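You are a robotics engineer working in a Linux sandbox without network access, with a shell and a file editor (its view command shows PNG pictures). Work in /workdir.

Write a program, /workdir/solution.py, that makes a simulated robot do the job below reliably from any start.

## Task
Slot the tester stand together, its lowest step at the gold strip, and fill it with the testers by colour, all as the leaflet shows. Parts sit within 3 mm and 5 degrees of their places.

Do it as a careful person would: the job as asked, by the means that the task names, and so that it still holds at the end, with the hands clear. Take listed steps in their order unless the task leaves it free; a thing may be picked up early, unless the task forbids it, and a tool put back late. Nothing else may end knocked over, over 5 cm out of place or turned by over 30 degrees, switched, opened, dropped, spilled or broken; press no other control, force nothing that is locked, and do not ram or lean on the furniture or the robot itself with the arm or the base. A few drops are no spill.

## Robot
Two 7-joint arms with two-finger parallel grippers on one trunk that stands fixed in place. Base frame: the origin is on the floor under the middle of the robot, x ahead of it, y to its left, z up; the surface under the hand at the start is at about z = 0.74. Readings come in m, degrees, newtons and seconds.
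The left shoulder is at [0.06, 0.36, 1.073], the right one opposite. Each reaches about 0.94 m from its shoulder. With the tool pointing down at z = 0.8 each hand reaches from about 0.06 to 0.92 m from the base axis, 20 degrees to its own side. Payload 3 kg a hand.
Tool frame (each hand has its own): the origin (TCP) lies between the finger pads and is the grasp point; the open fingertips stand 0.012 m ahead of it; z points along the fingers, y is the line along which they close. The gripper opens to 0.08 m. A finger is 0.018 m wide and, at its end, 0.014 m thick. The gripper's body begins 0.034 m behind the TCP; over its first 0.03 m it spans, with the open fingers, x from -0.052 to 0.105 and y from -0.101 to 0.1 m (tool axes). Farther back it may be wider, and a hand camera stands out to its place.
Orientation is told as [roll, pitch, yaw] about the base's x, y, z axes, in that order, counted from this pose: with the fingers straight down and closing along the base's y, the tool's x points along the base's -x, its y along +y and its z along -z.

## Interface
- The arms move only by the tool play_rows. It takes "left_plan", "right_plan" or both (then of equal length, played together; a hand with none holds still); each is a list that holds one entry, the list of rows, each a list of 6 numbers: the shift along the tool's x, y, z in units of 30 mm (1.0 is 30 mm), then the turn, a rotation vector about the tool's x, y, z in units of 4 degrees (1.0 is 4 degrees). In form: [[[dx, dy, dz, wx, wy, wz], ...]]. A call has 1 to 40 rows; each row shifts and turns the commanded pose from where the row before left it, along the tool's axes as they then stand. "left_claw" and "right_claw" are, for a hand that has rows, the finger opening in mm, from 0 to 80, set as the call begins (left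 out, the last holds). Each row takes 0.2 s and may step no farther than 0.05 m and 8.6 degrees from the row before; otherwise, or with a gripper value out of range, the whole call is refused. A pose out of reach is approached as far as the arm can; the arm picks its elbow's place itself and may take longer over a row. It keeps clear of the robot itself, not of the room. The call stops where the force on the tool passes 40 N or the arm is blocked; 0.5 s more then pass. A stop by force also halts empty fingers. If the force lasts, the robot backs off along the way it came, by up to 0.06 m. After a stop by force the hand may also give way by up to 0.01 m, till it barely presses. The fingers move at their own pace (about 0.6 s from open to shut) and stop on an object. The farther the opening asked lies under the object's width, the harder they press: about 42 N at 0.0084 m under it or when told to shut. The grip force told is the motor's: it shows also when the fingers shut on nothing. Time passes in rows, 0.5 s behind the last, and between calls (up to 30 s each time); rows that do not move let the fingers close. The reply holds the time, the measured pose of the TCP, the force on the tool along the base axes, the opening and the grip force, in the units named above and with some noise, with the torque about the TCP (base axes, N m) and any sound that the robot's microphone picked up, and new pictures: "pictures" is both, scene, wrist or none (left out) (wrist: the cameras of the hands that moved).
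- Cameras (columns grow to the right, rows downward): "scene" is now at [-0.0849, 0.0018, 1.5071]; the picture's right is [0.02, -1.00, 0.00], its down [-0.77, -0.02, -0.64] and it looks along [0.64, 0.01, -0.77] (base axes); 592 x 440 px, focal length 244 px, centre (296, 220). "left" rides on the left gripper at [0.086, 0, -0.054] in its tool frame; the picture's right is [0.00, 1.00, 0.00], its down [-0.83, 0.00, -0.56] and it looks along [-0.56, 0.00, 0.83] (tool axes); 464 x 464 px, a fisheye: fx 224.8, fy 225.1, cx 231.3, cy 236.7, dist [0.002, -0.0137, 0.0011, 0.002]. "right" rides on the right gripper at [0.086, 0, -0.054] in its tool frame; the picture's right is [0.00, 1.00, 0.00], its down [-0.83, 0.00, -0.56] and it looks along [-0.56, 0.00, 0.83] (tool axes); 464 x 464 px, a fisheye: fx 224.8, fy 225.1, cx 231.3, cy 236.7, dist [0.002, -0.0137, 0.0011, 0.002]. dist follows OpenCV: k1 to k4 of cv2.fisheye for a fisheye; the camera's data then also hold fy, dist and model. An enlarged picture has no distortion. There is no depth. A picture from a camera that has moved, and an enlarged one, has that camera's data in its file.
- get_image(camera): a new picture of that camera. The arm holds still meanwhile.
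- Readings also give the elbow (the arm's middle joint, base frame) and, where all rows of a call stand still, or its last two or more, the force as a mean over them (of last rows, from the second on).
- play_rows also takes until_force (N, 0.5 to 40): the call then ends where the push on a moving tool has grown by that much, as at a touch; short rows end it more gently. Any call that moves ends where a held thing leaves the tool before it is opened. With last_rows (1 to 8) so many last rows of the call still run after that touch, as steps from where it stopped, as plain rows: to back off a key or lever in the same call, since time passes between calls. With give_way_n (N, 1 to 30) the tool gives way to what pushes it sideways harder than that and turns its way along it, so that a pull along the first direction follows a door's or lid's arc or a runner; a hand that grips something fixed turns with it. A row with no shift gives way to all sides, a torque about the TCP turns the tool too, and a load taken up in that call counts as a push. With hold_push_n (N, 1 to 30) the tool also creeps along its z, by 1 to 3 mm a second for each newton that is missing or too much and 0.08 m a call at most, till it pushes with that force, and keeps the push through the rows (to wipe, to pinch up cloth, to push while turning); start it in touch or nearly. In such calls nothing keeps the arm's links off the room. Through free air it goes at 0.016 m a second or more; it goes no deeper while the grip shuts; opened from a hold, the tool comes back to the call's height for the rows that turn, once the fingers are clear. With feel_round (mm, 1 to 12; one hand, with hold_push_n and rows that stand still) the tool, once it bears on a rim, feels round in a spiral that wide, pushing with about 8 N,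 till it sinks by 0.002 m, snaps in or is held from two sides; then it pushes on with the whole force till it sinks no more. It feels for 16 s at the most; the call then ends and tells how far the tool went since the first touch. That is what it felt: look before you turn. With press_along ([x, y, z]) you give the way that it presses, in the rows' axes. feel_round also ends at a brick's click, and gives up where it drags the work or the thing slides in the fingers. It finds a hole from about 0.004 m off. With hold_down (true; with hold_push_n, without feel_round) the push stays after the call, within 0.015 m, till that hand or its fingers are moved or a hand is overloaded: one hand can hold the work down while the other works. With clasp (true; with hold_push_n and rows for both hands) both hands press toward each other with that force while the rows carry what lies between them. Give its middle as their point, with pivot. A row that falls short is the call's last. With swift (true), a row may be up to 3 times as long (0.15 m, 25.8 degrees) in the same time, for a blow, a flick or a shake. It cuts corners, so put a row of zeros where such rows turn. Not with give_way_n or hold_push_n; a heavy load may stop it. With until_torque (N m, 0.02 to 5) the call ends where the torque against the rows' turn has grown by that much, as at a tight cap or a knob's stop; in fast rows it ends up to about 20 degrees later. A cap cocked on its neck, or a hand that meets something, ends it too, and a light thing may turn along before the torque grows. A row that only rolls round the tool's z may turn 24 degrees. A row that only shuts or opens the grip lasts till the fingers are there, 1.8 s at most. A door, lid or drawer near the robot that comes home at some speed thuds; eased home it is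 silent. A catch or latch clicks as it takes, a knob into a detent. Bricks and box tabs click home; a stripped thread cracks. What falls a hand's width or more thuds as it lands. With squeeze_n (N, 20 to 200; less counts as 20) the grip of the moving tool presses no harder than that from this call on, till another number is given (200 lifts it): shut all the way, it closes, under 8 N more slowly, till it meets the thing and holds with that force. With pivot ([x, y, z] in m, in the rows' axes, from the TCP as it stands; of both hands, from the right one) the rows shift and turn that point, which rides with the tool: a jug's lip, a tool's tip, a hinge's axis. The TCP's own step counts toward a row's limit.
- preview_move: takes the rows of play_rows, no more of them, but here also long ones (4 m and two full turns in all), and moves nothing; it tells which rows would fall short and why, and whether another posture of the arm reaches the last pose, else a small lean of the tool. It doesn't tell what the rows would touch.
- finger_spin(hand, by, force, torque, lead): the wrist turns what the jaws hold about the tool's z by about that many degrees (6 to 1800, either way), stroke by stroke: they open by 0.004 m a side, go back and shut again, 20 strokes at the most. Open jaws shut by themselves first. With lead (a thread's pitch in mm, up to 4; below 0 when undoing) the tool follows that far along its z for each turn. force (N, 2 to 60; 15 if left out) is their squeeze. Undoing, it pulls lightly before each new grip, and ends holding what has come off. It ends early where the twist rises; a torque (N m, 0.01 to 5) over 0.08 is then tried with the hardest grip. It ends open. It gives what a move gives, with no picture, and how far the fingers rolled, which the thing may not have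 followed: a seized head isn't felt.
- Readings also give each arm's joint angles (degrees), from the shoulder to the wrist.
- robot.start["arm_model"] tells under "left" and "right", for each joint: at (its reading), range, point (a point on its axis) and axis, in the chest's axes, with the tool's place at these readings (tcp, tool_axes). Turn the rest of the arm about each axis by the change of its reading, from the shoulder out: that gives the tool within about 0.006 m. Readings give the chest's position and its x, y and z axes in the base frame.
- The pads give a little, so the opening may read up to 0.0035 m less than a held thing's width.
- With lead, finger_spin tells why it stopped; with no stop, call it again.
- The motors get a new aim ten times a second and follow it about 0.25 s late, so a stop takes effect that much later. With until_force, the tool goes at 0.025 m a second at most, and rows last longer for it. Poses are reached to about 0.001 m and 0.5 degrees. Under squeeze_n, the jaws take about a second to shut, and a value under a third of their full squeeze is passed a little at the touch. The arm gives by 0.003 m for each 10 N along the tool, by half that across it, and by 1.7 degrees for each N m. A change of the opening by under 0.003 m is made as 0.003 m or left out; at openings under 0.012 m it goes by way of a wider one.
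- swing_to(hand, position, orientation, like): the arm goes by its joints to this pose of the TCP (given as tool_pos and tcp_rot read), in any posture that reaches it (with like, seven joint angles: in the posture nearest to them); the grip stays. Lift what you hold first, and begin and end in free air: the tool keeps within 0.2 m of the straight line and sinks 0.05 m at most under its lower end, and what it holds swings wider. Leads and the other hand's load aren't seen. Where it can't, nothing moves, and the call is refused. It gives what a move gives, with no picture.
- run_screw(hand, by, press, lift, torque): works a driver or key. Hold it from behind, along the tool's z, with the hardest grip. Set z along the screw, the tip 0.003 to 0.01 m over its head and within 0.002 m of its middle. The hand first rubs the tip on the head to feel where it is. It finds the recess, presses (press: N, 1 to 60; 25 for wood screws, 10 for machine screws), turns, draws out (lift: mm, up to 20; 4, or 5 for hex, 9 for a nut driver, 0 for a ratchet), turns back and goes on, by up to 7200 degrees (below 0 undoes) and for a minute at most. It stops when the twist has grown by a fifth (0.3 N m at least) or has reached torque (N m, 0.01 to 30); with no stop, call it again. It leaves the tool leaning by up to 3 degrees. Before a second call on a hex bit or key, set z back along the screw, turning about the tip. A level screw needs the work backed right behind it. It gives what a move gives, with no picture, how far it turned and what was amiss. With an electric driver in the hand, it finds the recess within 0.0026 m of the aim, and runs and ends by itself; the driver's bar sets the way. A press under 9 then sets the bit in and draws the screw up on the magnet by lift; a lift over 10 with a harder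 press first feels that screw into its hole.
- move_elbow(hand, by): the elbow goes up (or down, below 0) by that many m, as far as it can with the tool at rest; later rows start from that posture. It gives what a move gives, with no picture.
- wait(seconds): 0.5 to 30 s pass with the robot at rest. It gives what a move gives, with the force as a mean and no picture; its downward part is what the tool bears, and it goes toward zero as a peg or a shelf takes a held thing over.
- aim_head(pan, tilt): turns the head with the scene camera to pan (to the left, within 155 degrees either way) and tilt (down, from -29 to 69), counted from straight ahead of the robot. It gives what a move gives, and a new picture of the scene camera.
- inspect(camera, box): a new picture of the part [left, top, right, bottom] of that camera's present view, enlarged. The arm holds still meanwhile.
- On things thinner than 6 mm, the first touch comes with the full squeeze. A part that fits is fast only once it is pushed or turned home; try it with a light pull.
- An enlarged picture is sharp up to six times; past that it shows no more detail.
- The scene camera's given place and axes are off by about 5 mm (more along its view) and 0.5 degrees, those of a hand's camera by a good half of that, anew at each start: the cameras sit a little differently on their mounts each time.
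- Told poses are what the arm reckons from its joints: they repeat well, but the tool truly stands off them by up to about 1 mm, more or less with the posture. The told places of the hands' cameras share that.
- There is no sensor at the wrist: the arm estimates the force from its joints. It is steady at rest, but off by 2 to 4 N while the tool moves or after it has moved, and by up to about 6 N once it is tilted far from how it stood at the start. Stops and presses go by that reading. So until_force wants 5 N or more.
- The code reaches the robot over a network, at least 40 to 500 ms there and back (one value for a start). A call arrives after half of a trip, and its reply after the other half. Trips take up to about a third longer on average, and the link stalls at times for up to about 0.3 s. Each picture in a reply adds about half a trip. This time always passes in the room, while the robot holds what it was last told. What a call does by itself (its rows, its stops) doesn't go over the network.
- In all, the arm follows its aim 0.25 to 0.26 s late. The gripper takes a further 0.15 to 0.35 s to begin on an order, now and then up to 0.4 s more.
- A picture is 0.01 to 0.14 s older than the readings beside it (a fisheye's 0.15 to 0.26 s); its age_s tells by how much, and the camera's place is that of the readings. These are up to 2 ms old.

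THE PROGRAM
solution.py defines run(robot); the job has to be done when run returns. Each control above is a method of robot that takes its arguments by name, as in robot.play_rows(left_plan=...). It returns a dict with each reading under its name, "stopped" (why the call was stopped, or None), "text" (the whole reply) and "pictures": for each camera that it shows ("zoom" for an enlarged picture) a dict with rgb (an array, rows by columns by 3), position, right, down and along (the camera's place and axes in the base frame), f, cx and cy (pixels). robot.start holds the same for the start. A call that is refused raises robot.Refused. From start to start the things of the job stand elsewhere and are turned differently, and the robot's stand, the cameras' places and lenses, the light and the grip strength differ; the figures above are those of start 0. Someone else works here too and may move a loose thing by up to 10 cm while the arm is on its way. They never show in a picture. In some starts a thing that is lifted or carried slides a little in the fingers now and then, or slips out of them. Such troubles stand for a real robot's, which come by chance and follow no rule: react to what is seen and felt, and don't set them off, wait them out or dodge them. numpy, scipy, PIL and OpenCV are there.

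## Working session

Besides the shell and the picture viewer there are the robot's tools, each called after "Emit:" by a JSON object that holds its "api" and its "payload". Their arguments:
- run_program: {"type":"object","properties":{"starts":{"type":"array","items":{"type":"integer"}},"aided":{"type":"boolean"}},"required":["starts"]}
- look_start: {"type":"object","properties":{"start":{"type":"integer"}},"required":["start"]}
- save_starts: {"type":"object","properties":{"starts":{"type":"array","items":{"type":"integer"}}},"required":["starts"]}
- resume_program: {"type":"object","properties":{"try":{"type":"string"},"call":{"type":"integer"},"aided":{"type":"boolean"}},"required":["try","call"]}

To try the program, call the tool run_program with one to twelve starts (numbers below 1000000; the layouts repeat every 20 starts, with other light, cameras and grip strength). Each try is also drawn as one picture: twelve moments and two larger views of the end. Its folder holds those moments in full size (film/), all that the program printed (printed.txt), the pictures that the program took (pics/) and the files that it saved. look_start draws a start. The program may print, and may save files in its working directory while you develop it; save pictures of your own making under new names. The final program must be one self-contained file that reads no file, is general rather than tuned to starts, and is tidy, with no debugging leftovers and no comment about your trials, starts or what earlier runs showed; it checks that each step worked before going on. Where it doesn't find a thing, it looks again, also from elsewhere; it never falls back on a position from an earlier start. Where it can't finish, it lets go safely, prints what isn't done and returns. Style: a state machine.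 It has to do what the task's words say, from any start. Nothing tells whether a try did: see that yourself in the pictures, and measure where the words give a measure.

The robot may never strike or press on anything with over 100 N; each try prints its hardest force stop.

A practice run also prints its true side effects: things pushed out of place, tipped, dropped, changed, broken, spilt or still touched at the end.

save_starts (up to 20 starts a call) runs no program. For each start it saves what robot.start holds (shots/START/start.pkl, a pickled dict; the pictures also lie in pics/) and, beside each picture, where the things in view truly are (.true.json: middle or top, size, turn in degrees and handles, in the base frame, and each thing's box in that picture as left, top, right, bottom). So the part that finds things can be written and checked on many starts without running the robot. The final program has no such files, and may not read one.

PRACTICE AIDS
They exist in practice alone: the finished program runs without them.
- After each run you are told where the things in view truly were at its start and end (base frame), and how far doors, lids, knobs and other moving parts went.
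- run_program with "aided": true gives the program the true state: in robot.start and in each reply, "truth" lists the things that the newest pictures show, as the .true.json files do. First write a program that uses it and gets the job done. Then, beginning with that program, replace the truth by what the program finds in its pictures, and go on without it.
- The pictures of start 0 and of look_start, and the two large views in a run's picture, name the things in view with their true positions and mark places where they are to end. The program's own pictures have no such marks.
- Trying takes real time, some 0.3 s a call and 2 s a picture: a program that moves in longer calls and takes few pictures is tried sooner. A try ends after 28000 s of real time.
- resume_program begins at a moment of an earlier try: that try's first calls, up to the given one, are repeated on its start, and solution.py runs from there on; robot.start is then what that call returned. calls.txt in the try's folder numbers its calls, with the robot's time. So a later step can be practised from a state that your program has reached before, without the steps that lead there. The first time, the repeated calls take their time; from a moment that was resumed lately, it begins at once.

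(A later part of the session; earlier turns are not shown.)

View /workdir/tmp/ends089.png

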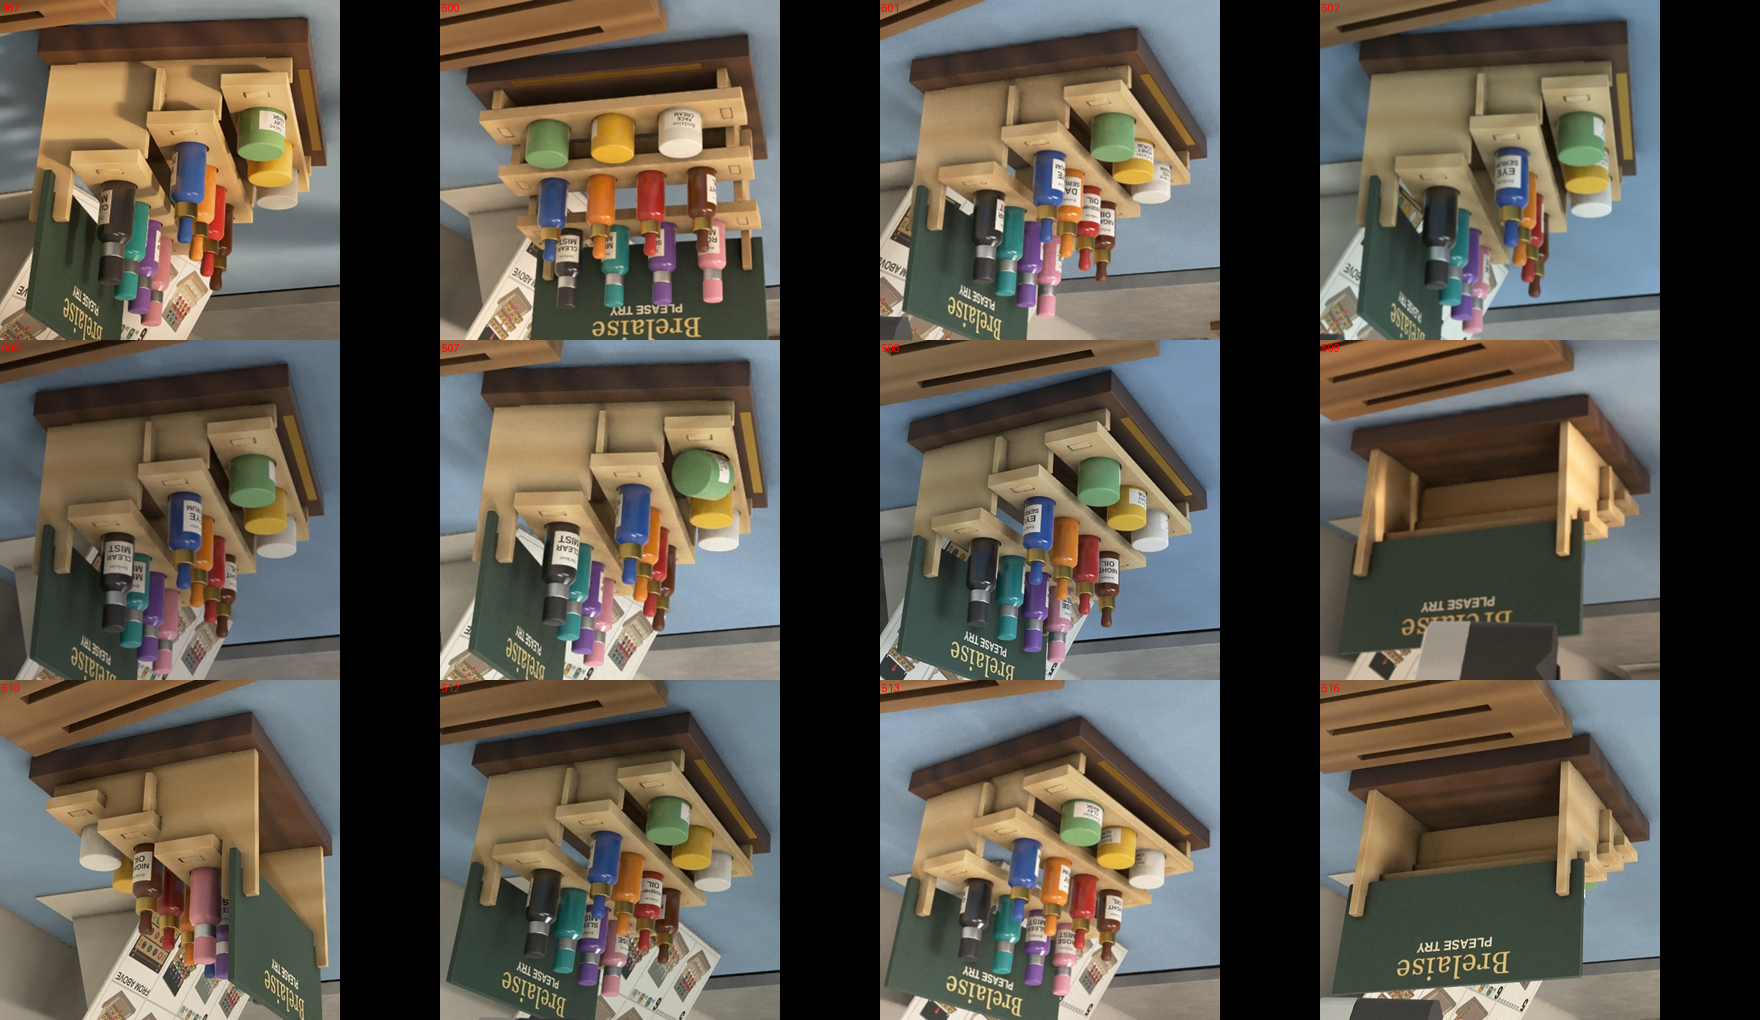

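View /workdir/tmp/late507.png

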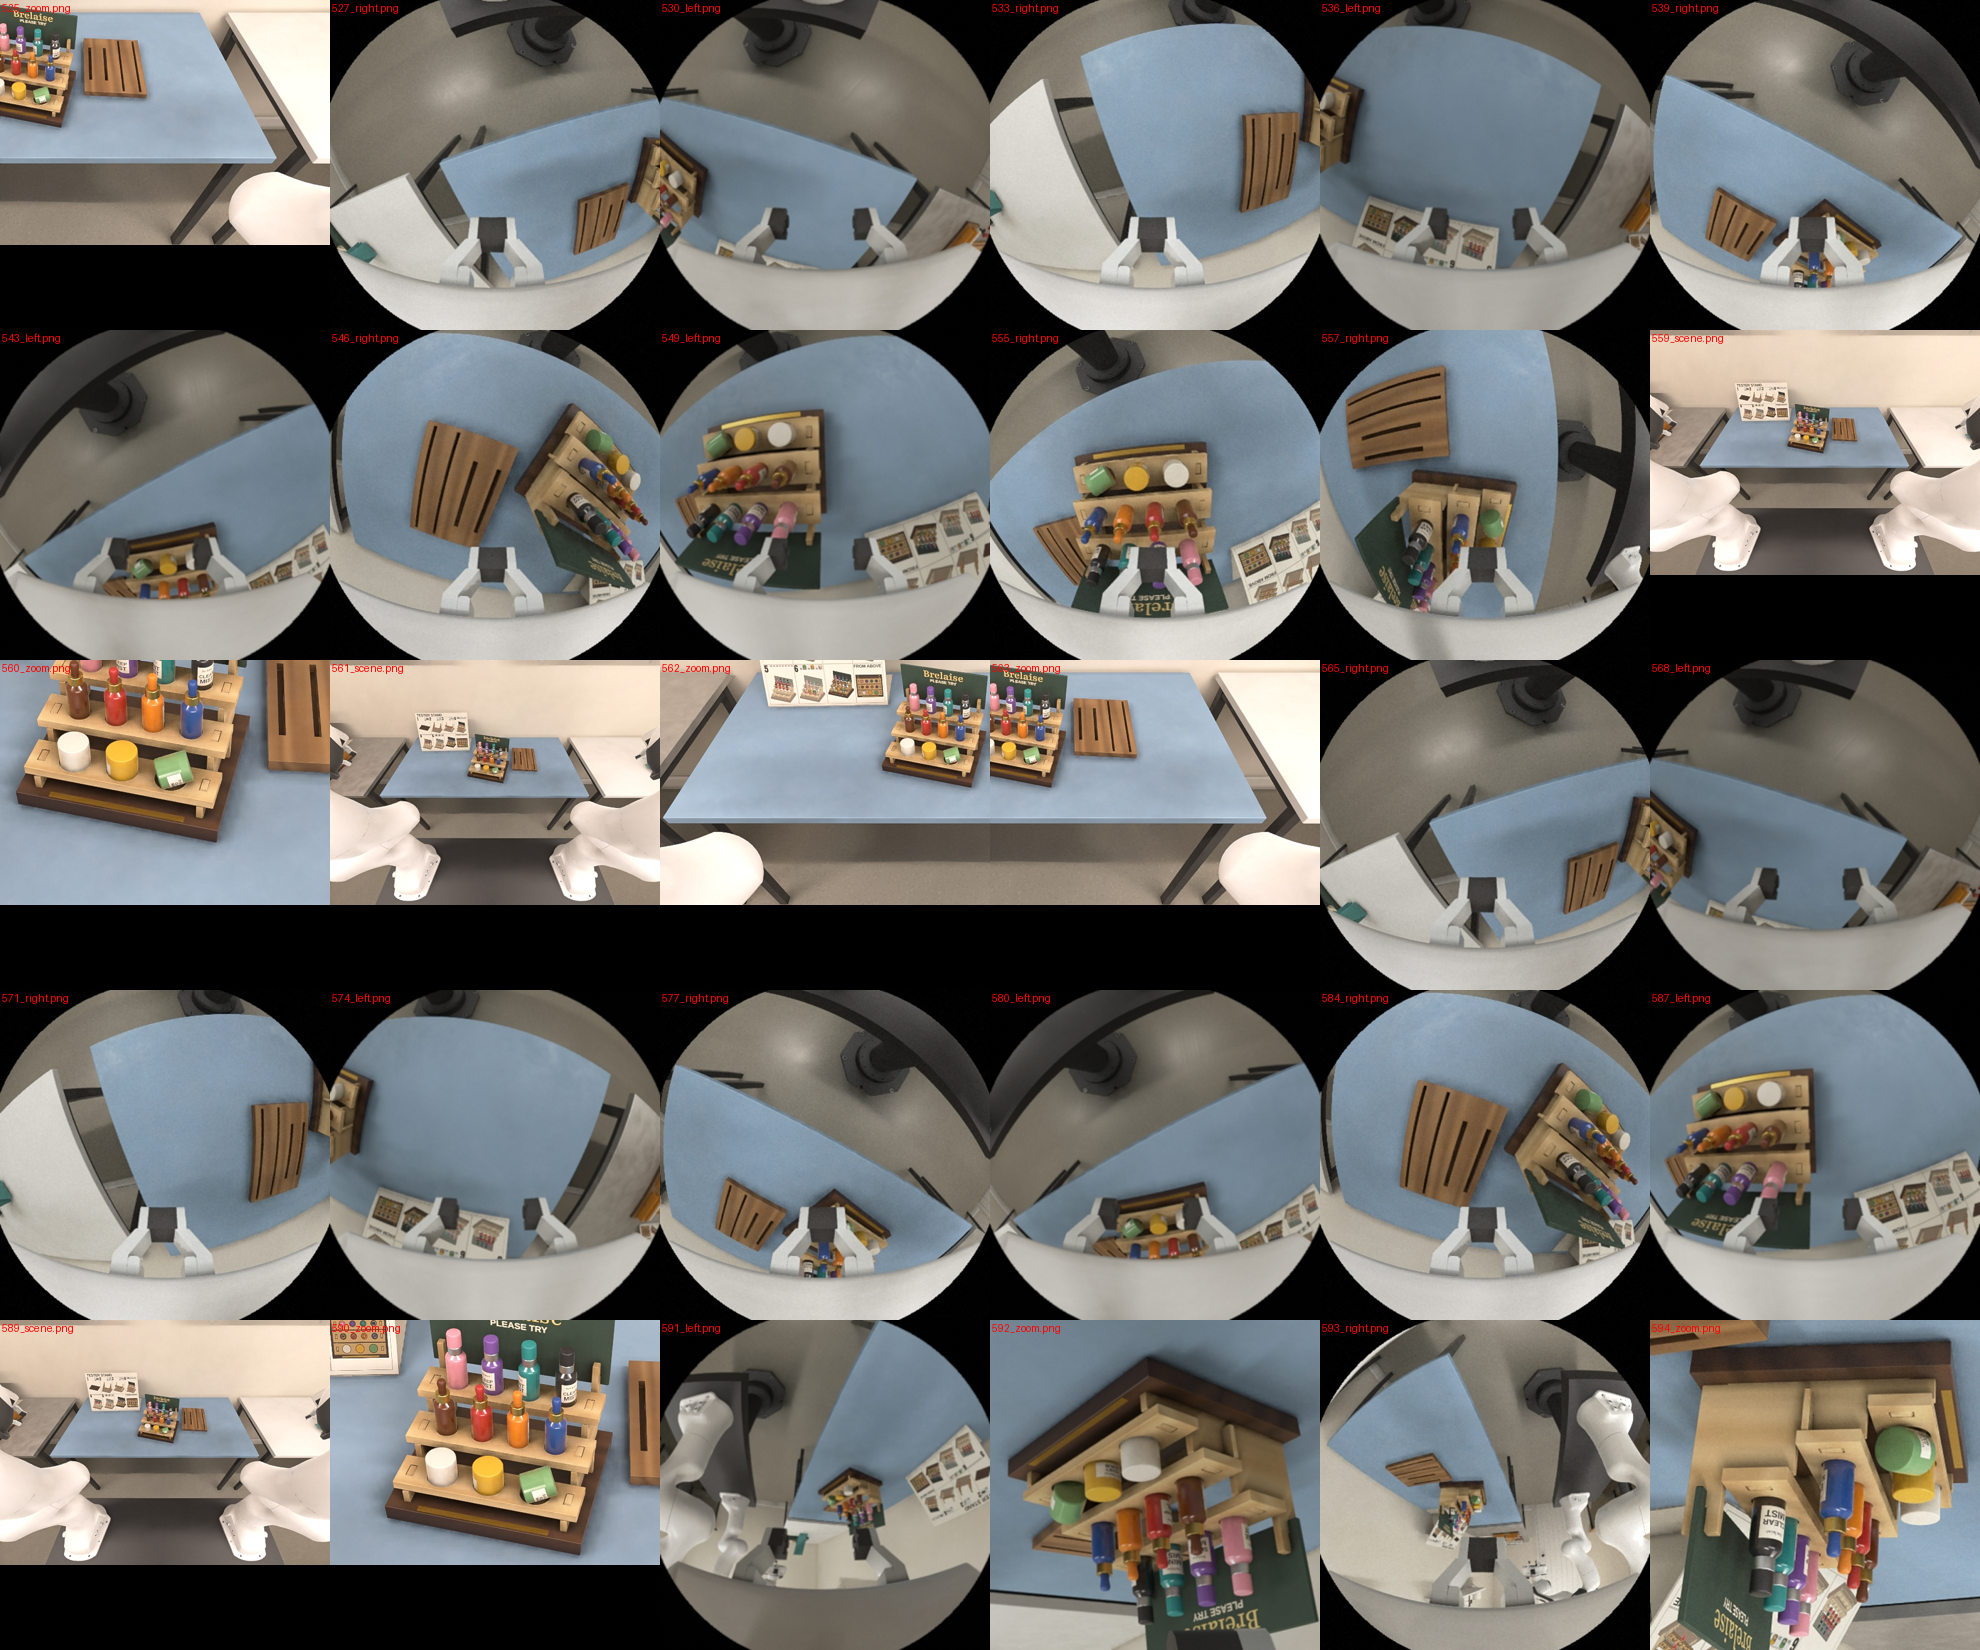

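```bash
cd /workdir && python3 - <<'E'
import glob,os
from PIL import Image, ImageDraw
fs=[]
for s in (509,510,516):
    z=sorted(glob.glob(f'runs/089_start{s}/pics/*_zoom.png'))[-3:-1]; fs+=z
p=sorted(glob.glob('runs/089_start507/pics/*.png'))
fs+=[f for f in p if 440<=int(os.path.basename(f)[:3])<=482][:12]
W=330
im=Image.new('RGB',(W*6,W*3))
for i,f in enumerate(fs):
    a=Image.open(f).convert('RGB'); a.thumbnail((W,W))
    ImageDraw.Draw(a).text((2,2),f.split('/')[1][-3:]+' '+os.path.basename(f),fill=(255,0,0))
    im.paste(a,((i%6)*W,(i//6)*W))
im.save('tmp/chk089.png')
import numpy as np
# reported true ends: plinth(x,y), sign(x,y), cheeks, brace, pots, pot shelf, droppers, two sprays (mm)
T={467:[680,45,770,22,712,148,659,-61,691,42,631,123,615,61,600,-1,615,61,689,119,677,70,665,22,653,-27,746,105,734,56],
500:[588,-25,600,66,482,-6,696,-34,590,-15,516,-84,580,-92,643,-100,580,-92,512,-26,562,-33,612,-39,661,-45,519,33,570,26],
501:[663,114,755,112,670,222,666,6,673,114,598,180,596,116,595,51,596,115,654,190,654,140,653,89,652,39,713,188,713,138],
502:[591,16,682,-2,618,121,575,-91,601,14,538,91,525,29,513,-34,525,29,596,90,586,42,576,-7,566,-57,653,79,644,31],
505:[597,9,689,-1,615,116,590,-99,607,8,537,80,529,16,523,-48,529,16,595,85,589,34,584,-16,578,-65,654,77,648,28],
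508:[613,-32,705,-23,608,76,629,-139,624,-31,540,25,546,-38,553,-102,546,-39,595,42,601,-9,605,-58,611,-107,654,47,659,-3],
509:[732,124,731,32,840,118,624,120,732,114,796,190,732,191,668,191,732,191,807,134,756,135,707,135,657,135,806,76,757,76],
510:[612,-13,521,-16,611,-121,604,95,603,-13,682,-75,680,-11,678,52,680,-11,625,-87,623,-39,622,11,621,63,567,-90,566,-40],
512:[711,-55,804,-61,723,53,710,-163,722,-55,649,14,645,-51,641,-114,644,-51,705,20,703,-29,699,-80,696,-129,764,17,762,-33],
513:[695,-74,786,-60,683,33,717,-180,705,-73,619,-22,628,-85,638,-149,628,-85,673,-2,681,-52,689,-101,696,-151,732,7,739,-42],
516:[698,40,697,-53,806,33,590,36,698,29,764,105,700,107,636,108,700,107,773,49,724,50,674,50,624,52,773,-10,723,-10]}
N=np.array([(92,0),(5.5,108),(5.5,-108),(10,0),(-67,64),(-67,0),(-67,-64),(-67,0),(-10.5,75),(-10.5,25),(-10.5,-25),(-10.5,-75),(48.5,75),(48.5,25)])
for s,v in T.items():
    v=np.array(v,float).reshape(-1,2); y=v[2]-v[3]; y/=np.linalg.norm(y); x=np.array([y[1],-y[0]])
    print(s,np.linalg.norm((v[1:]-v[0])@np.array([x,y]).T-N,axis=1).max().round(1),end='; ')
E
sed -n 422,432p runs/089_start507/calls.txt
```

```text
467 2.5; 500 0.9; 501 1.3; 502 1.6; 505 1.6; 508 1.3; 509 1.3; 510 1.7; 512 1.5; 513 1.5; 516 1.5; 422 867.5 s play_rows
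423 869.4 s play_rows
424 871.8 s play_rows
425 873.9 s play_rows
426 875.3 s play_rows
427 877.4 s play_rows
428 881.6 s swing_to
429 883.5 s wait
430 884.7 s play_rows
431 885.8 s play_rows
432 888.2 s swing_to
```

View /workdir/tmp/chk089.png

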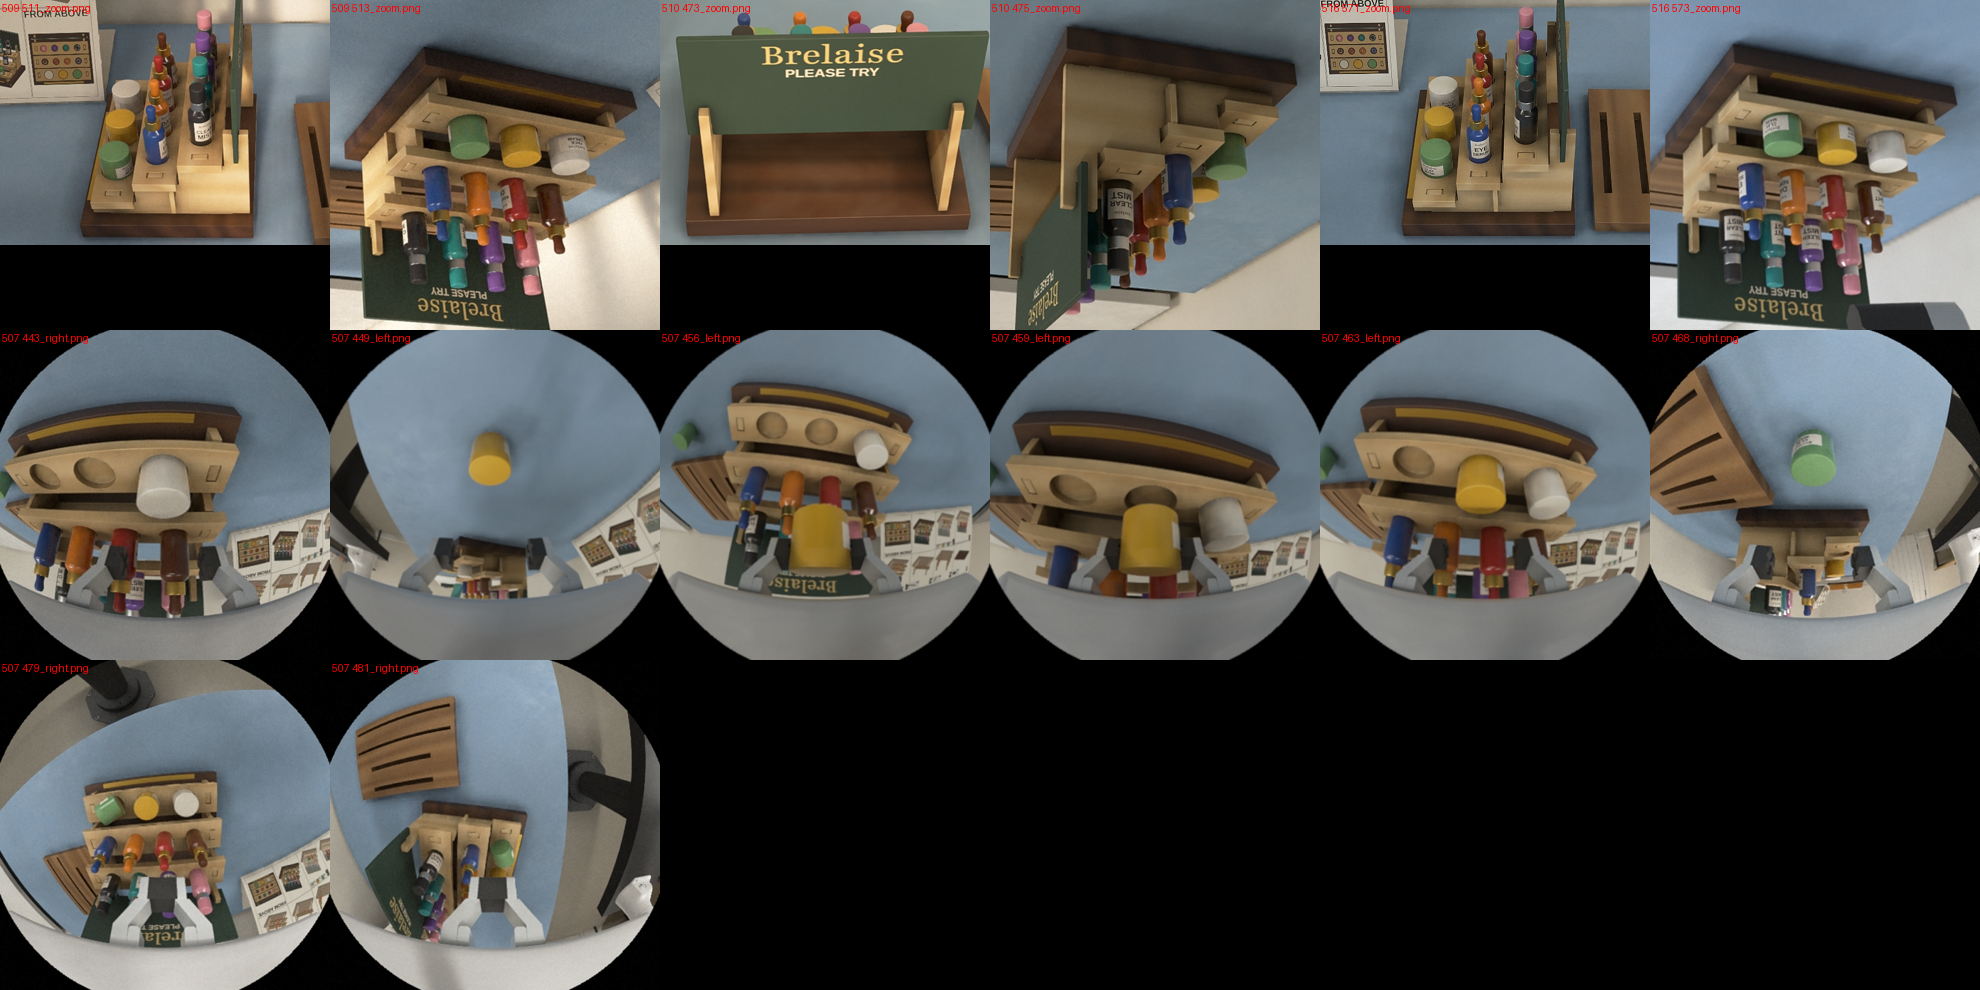

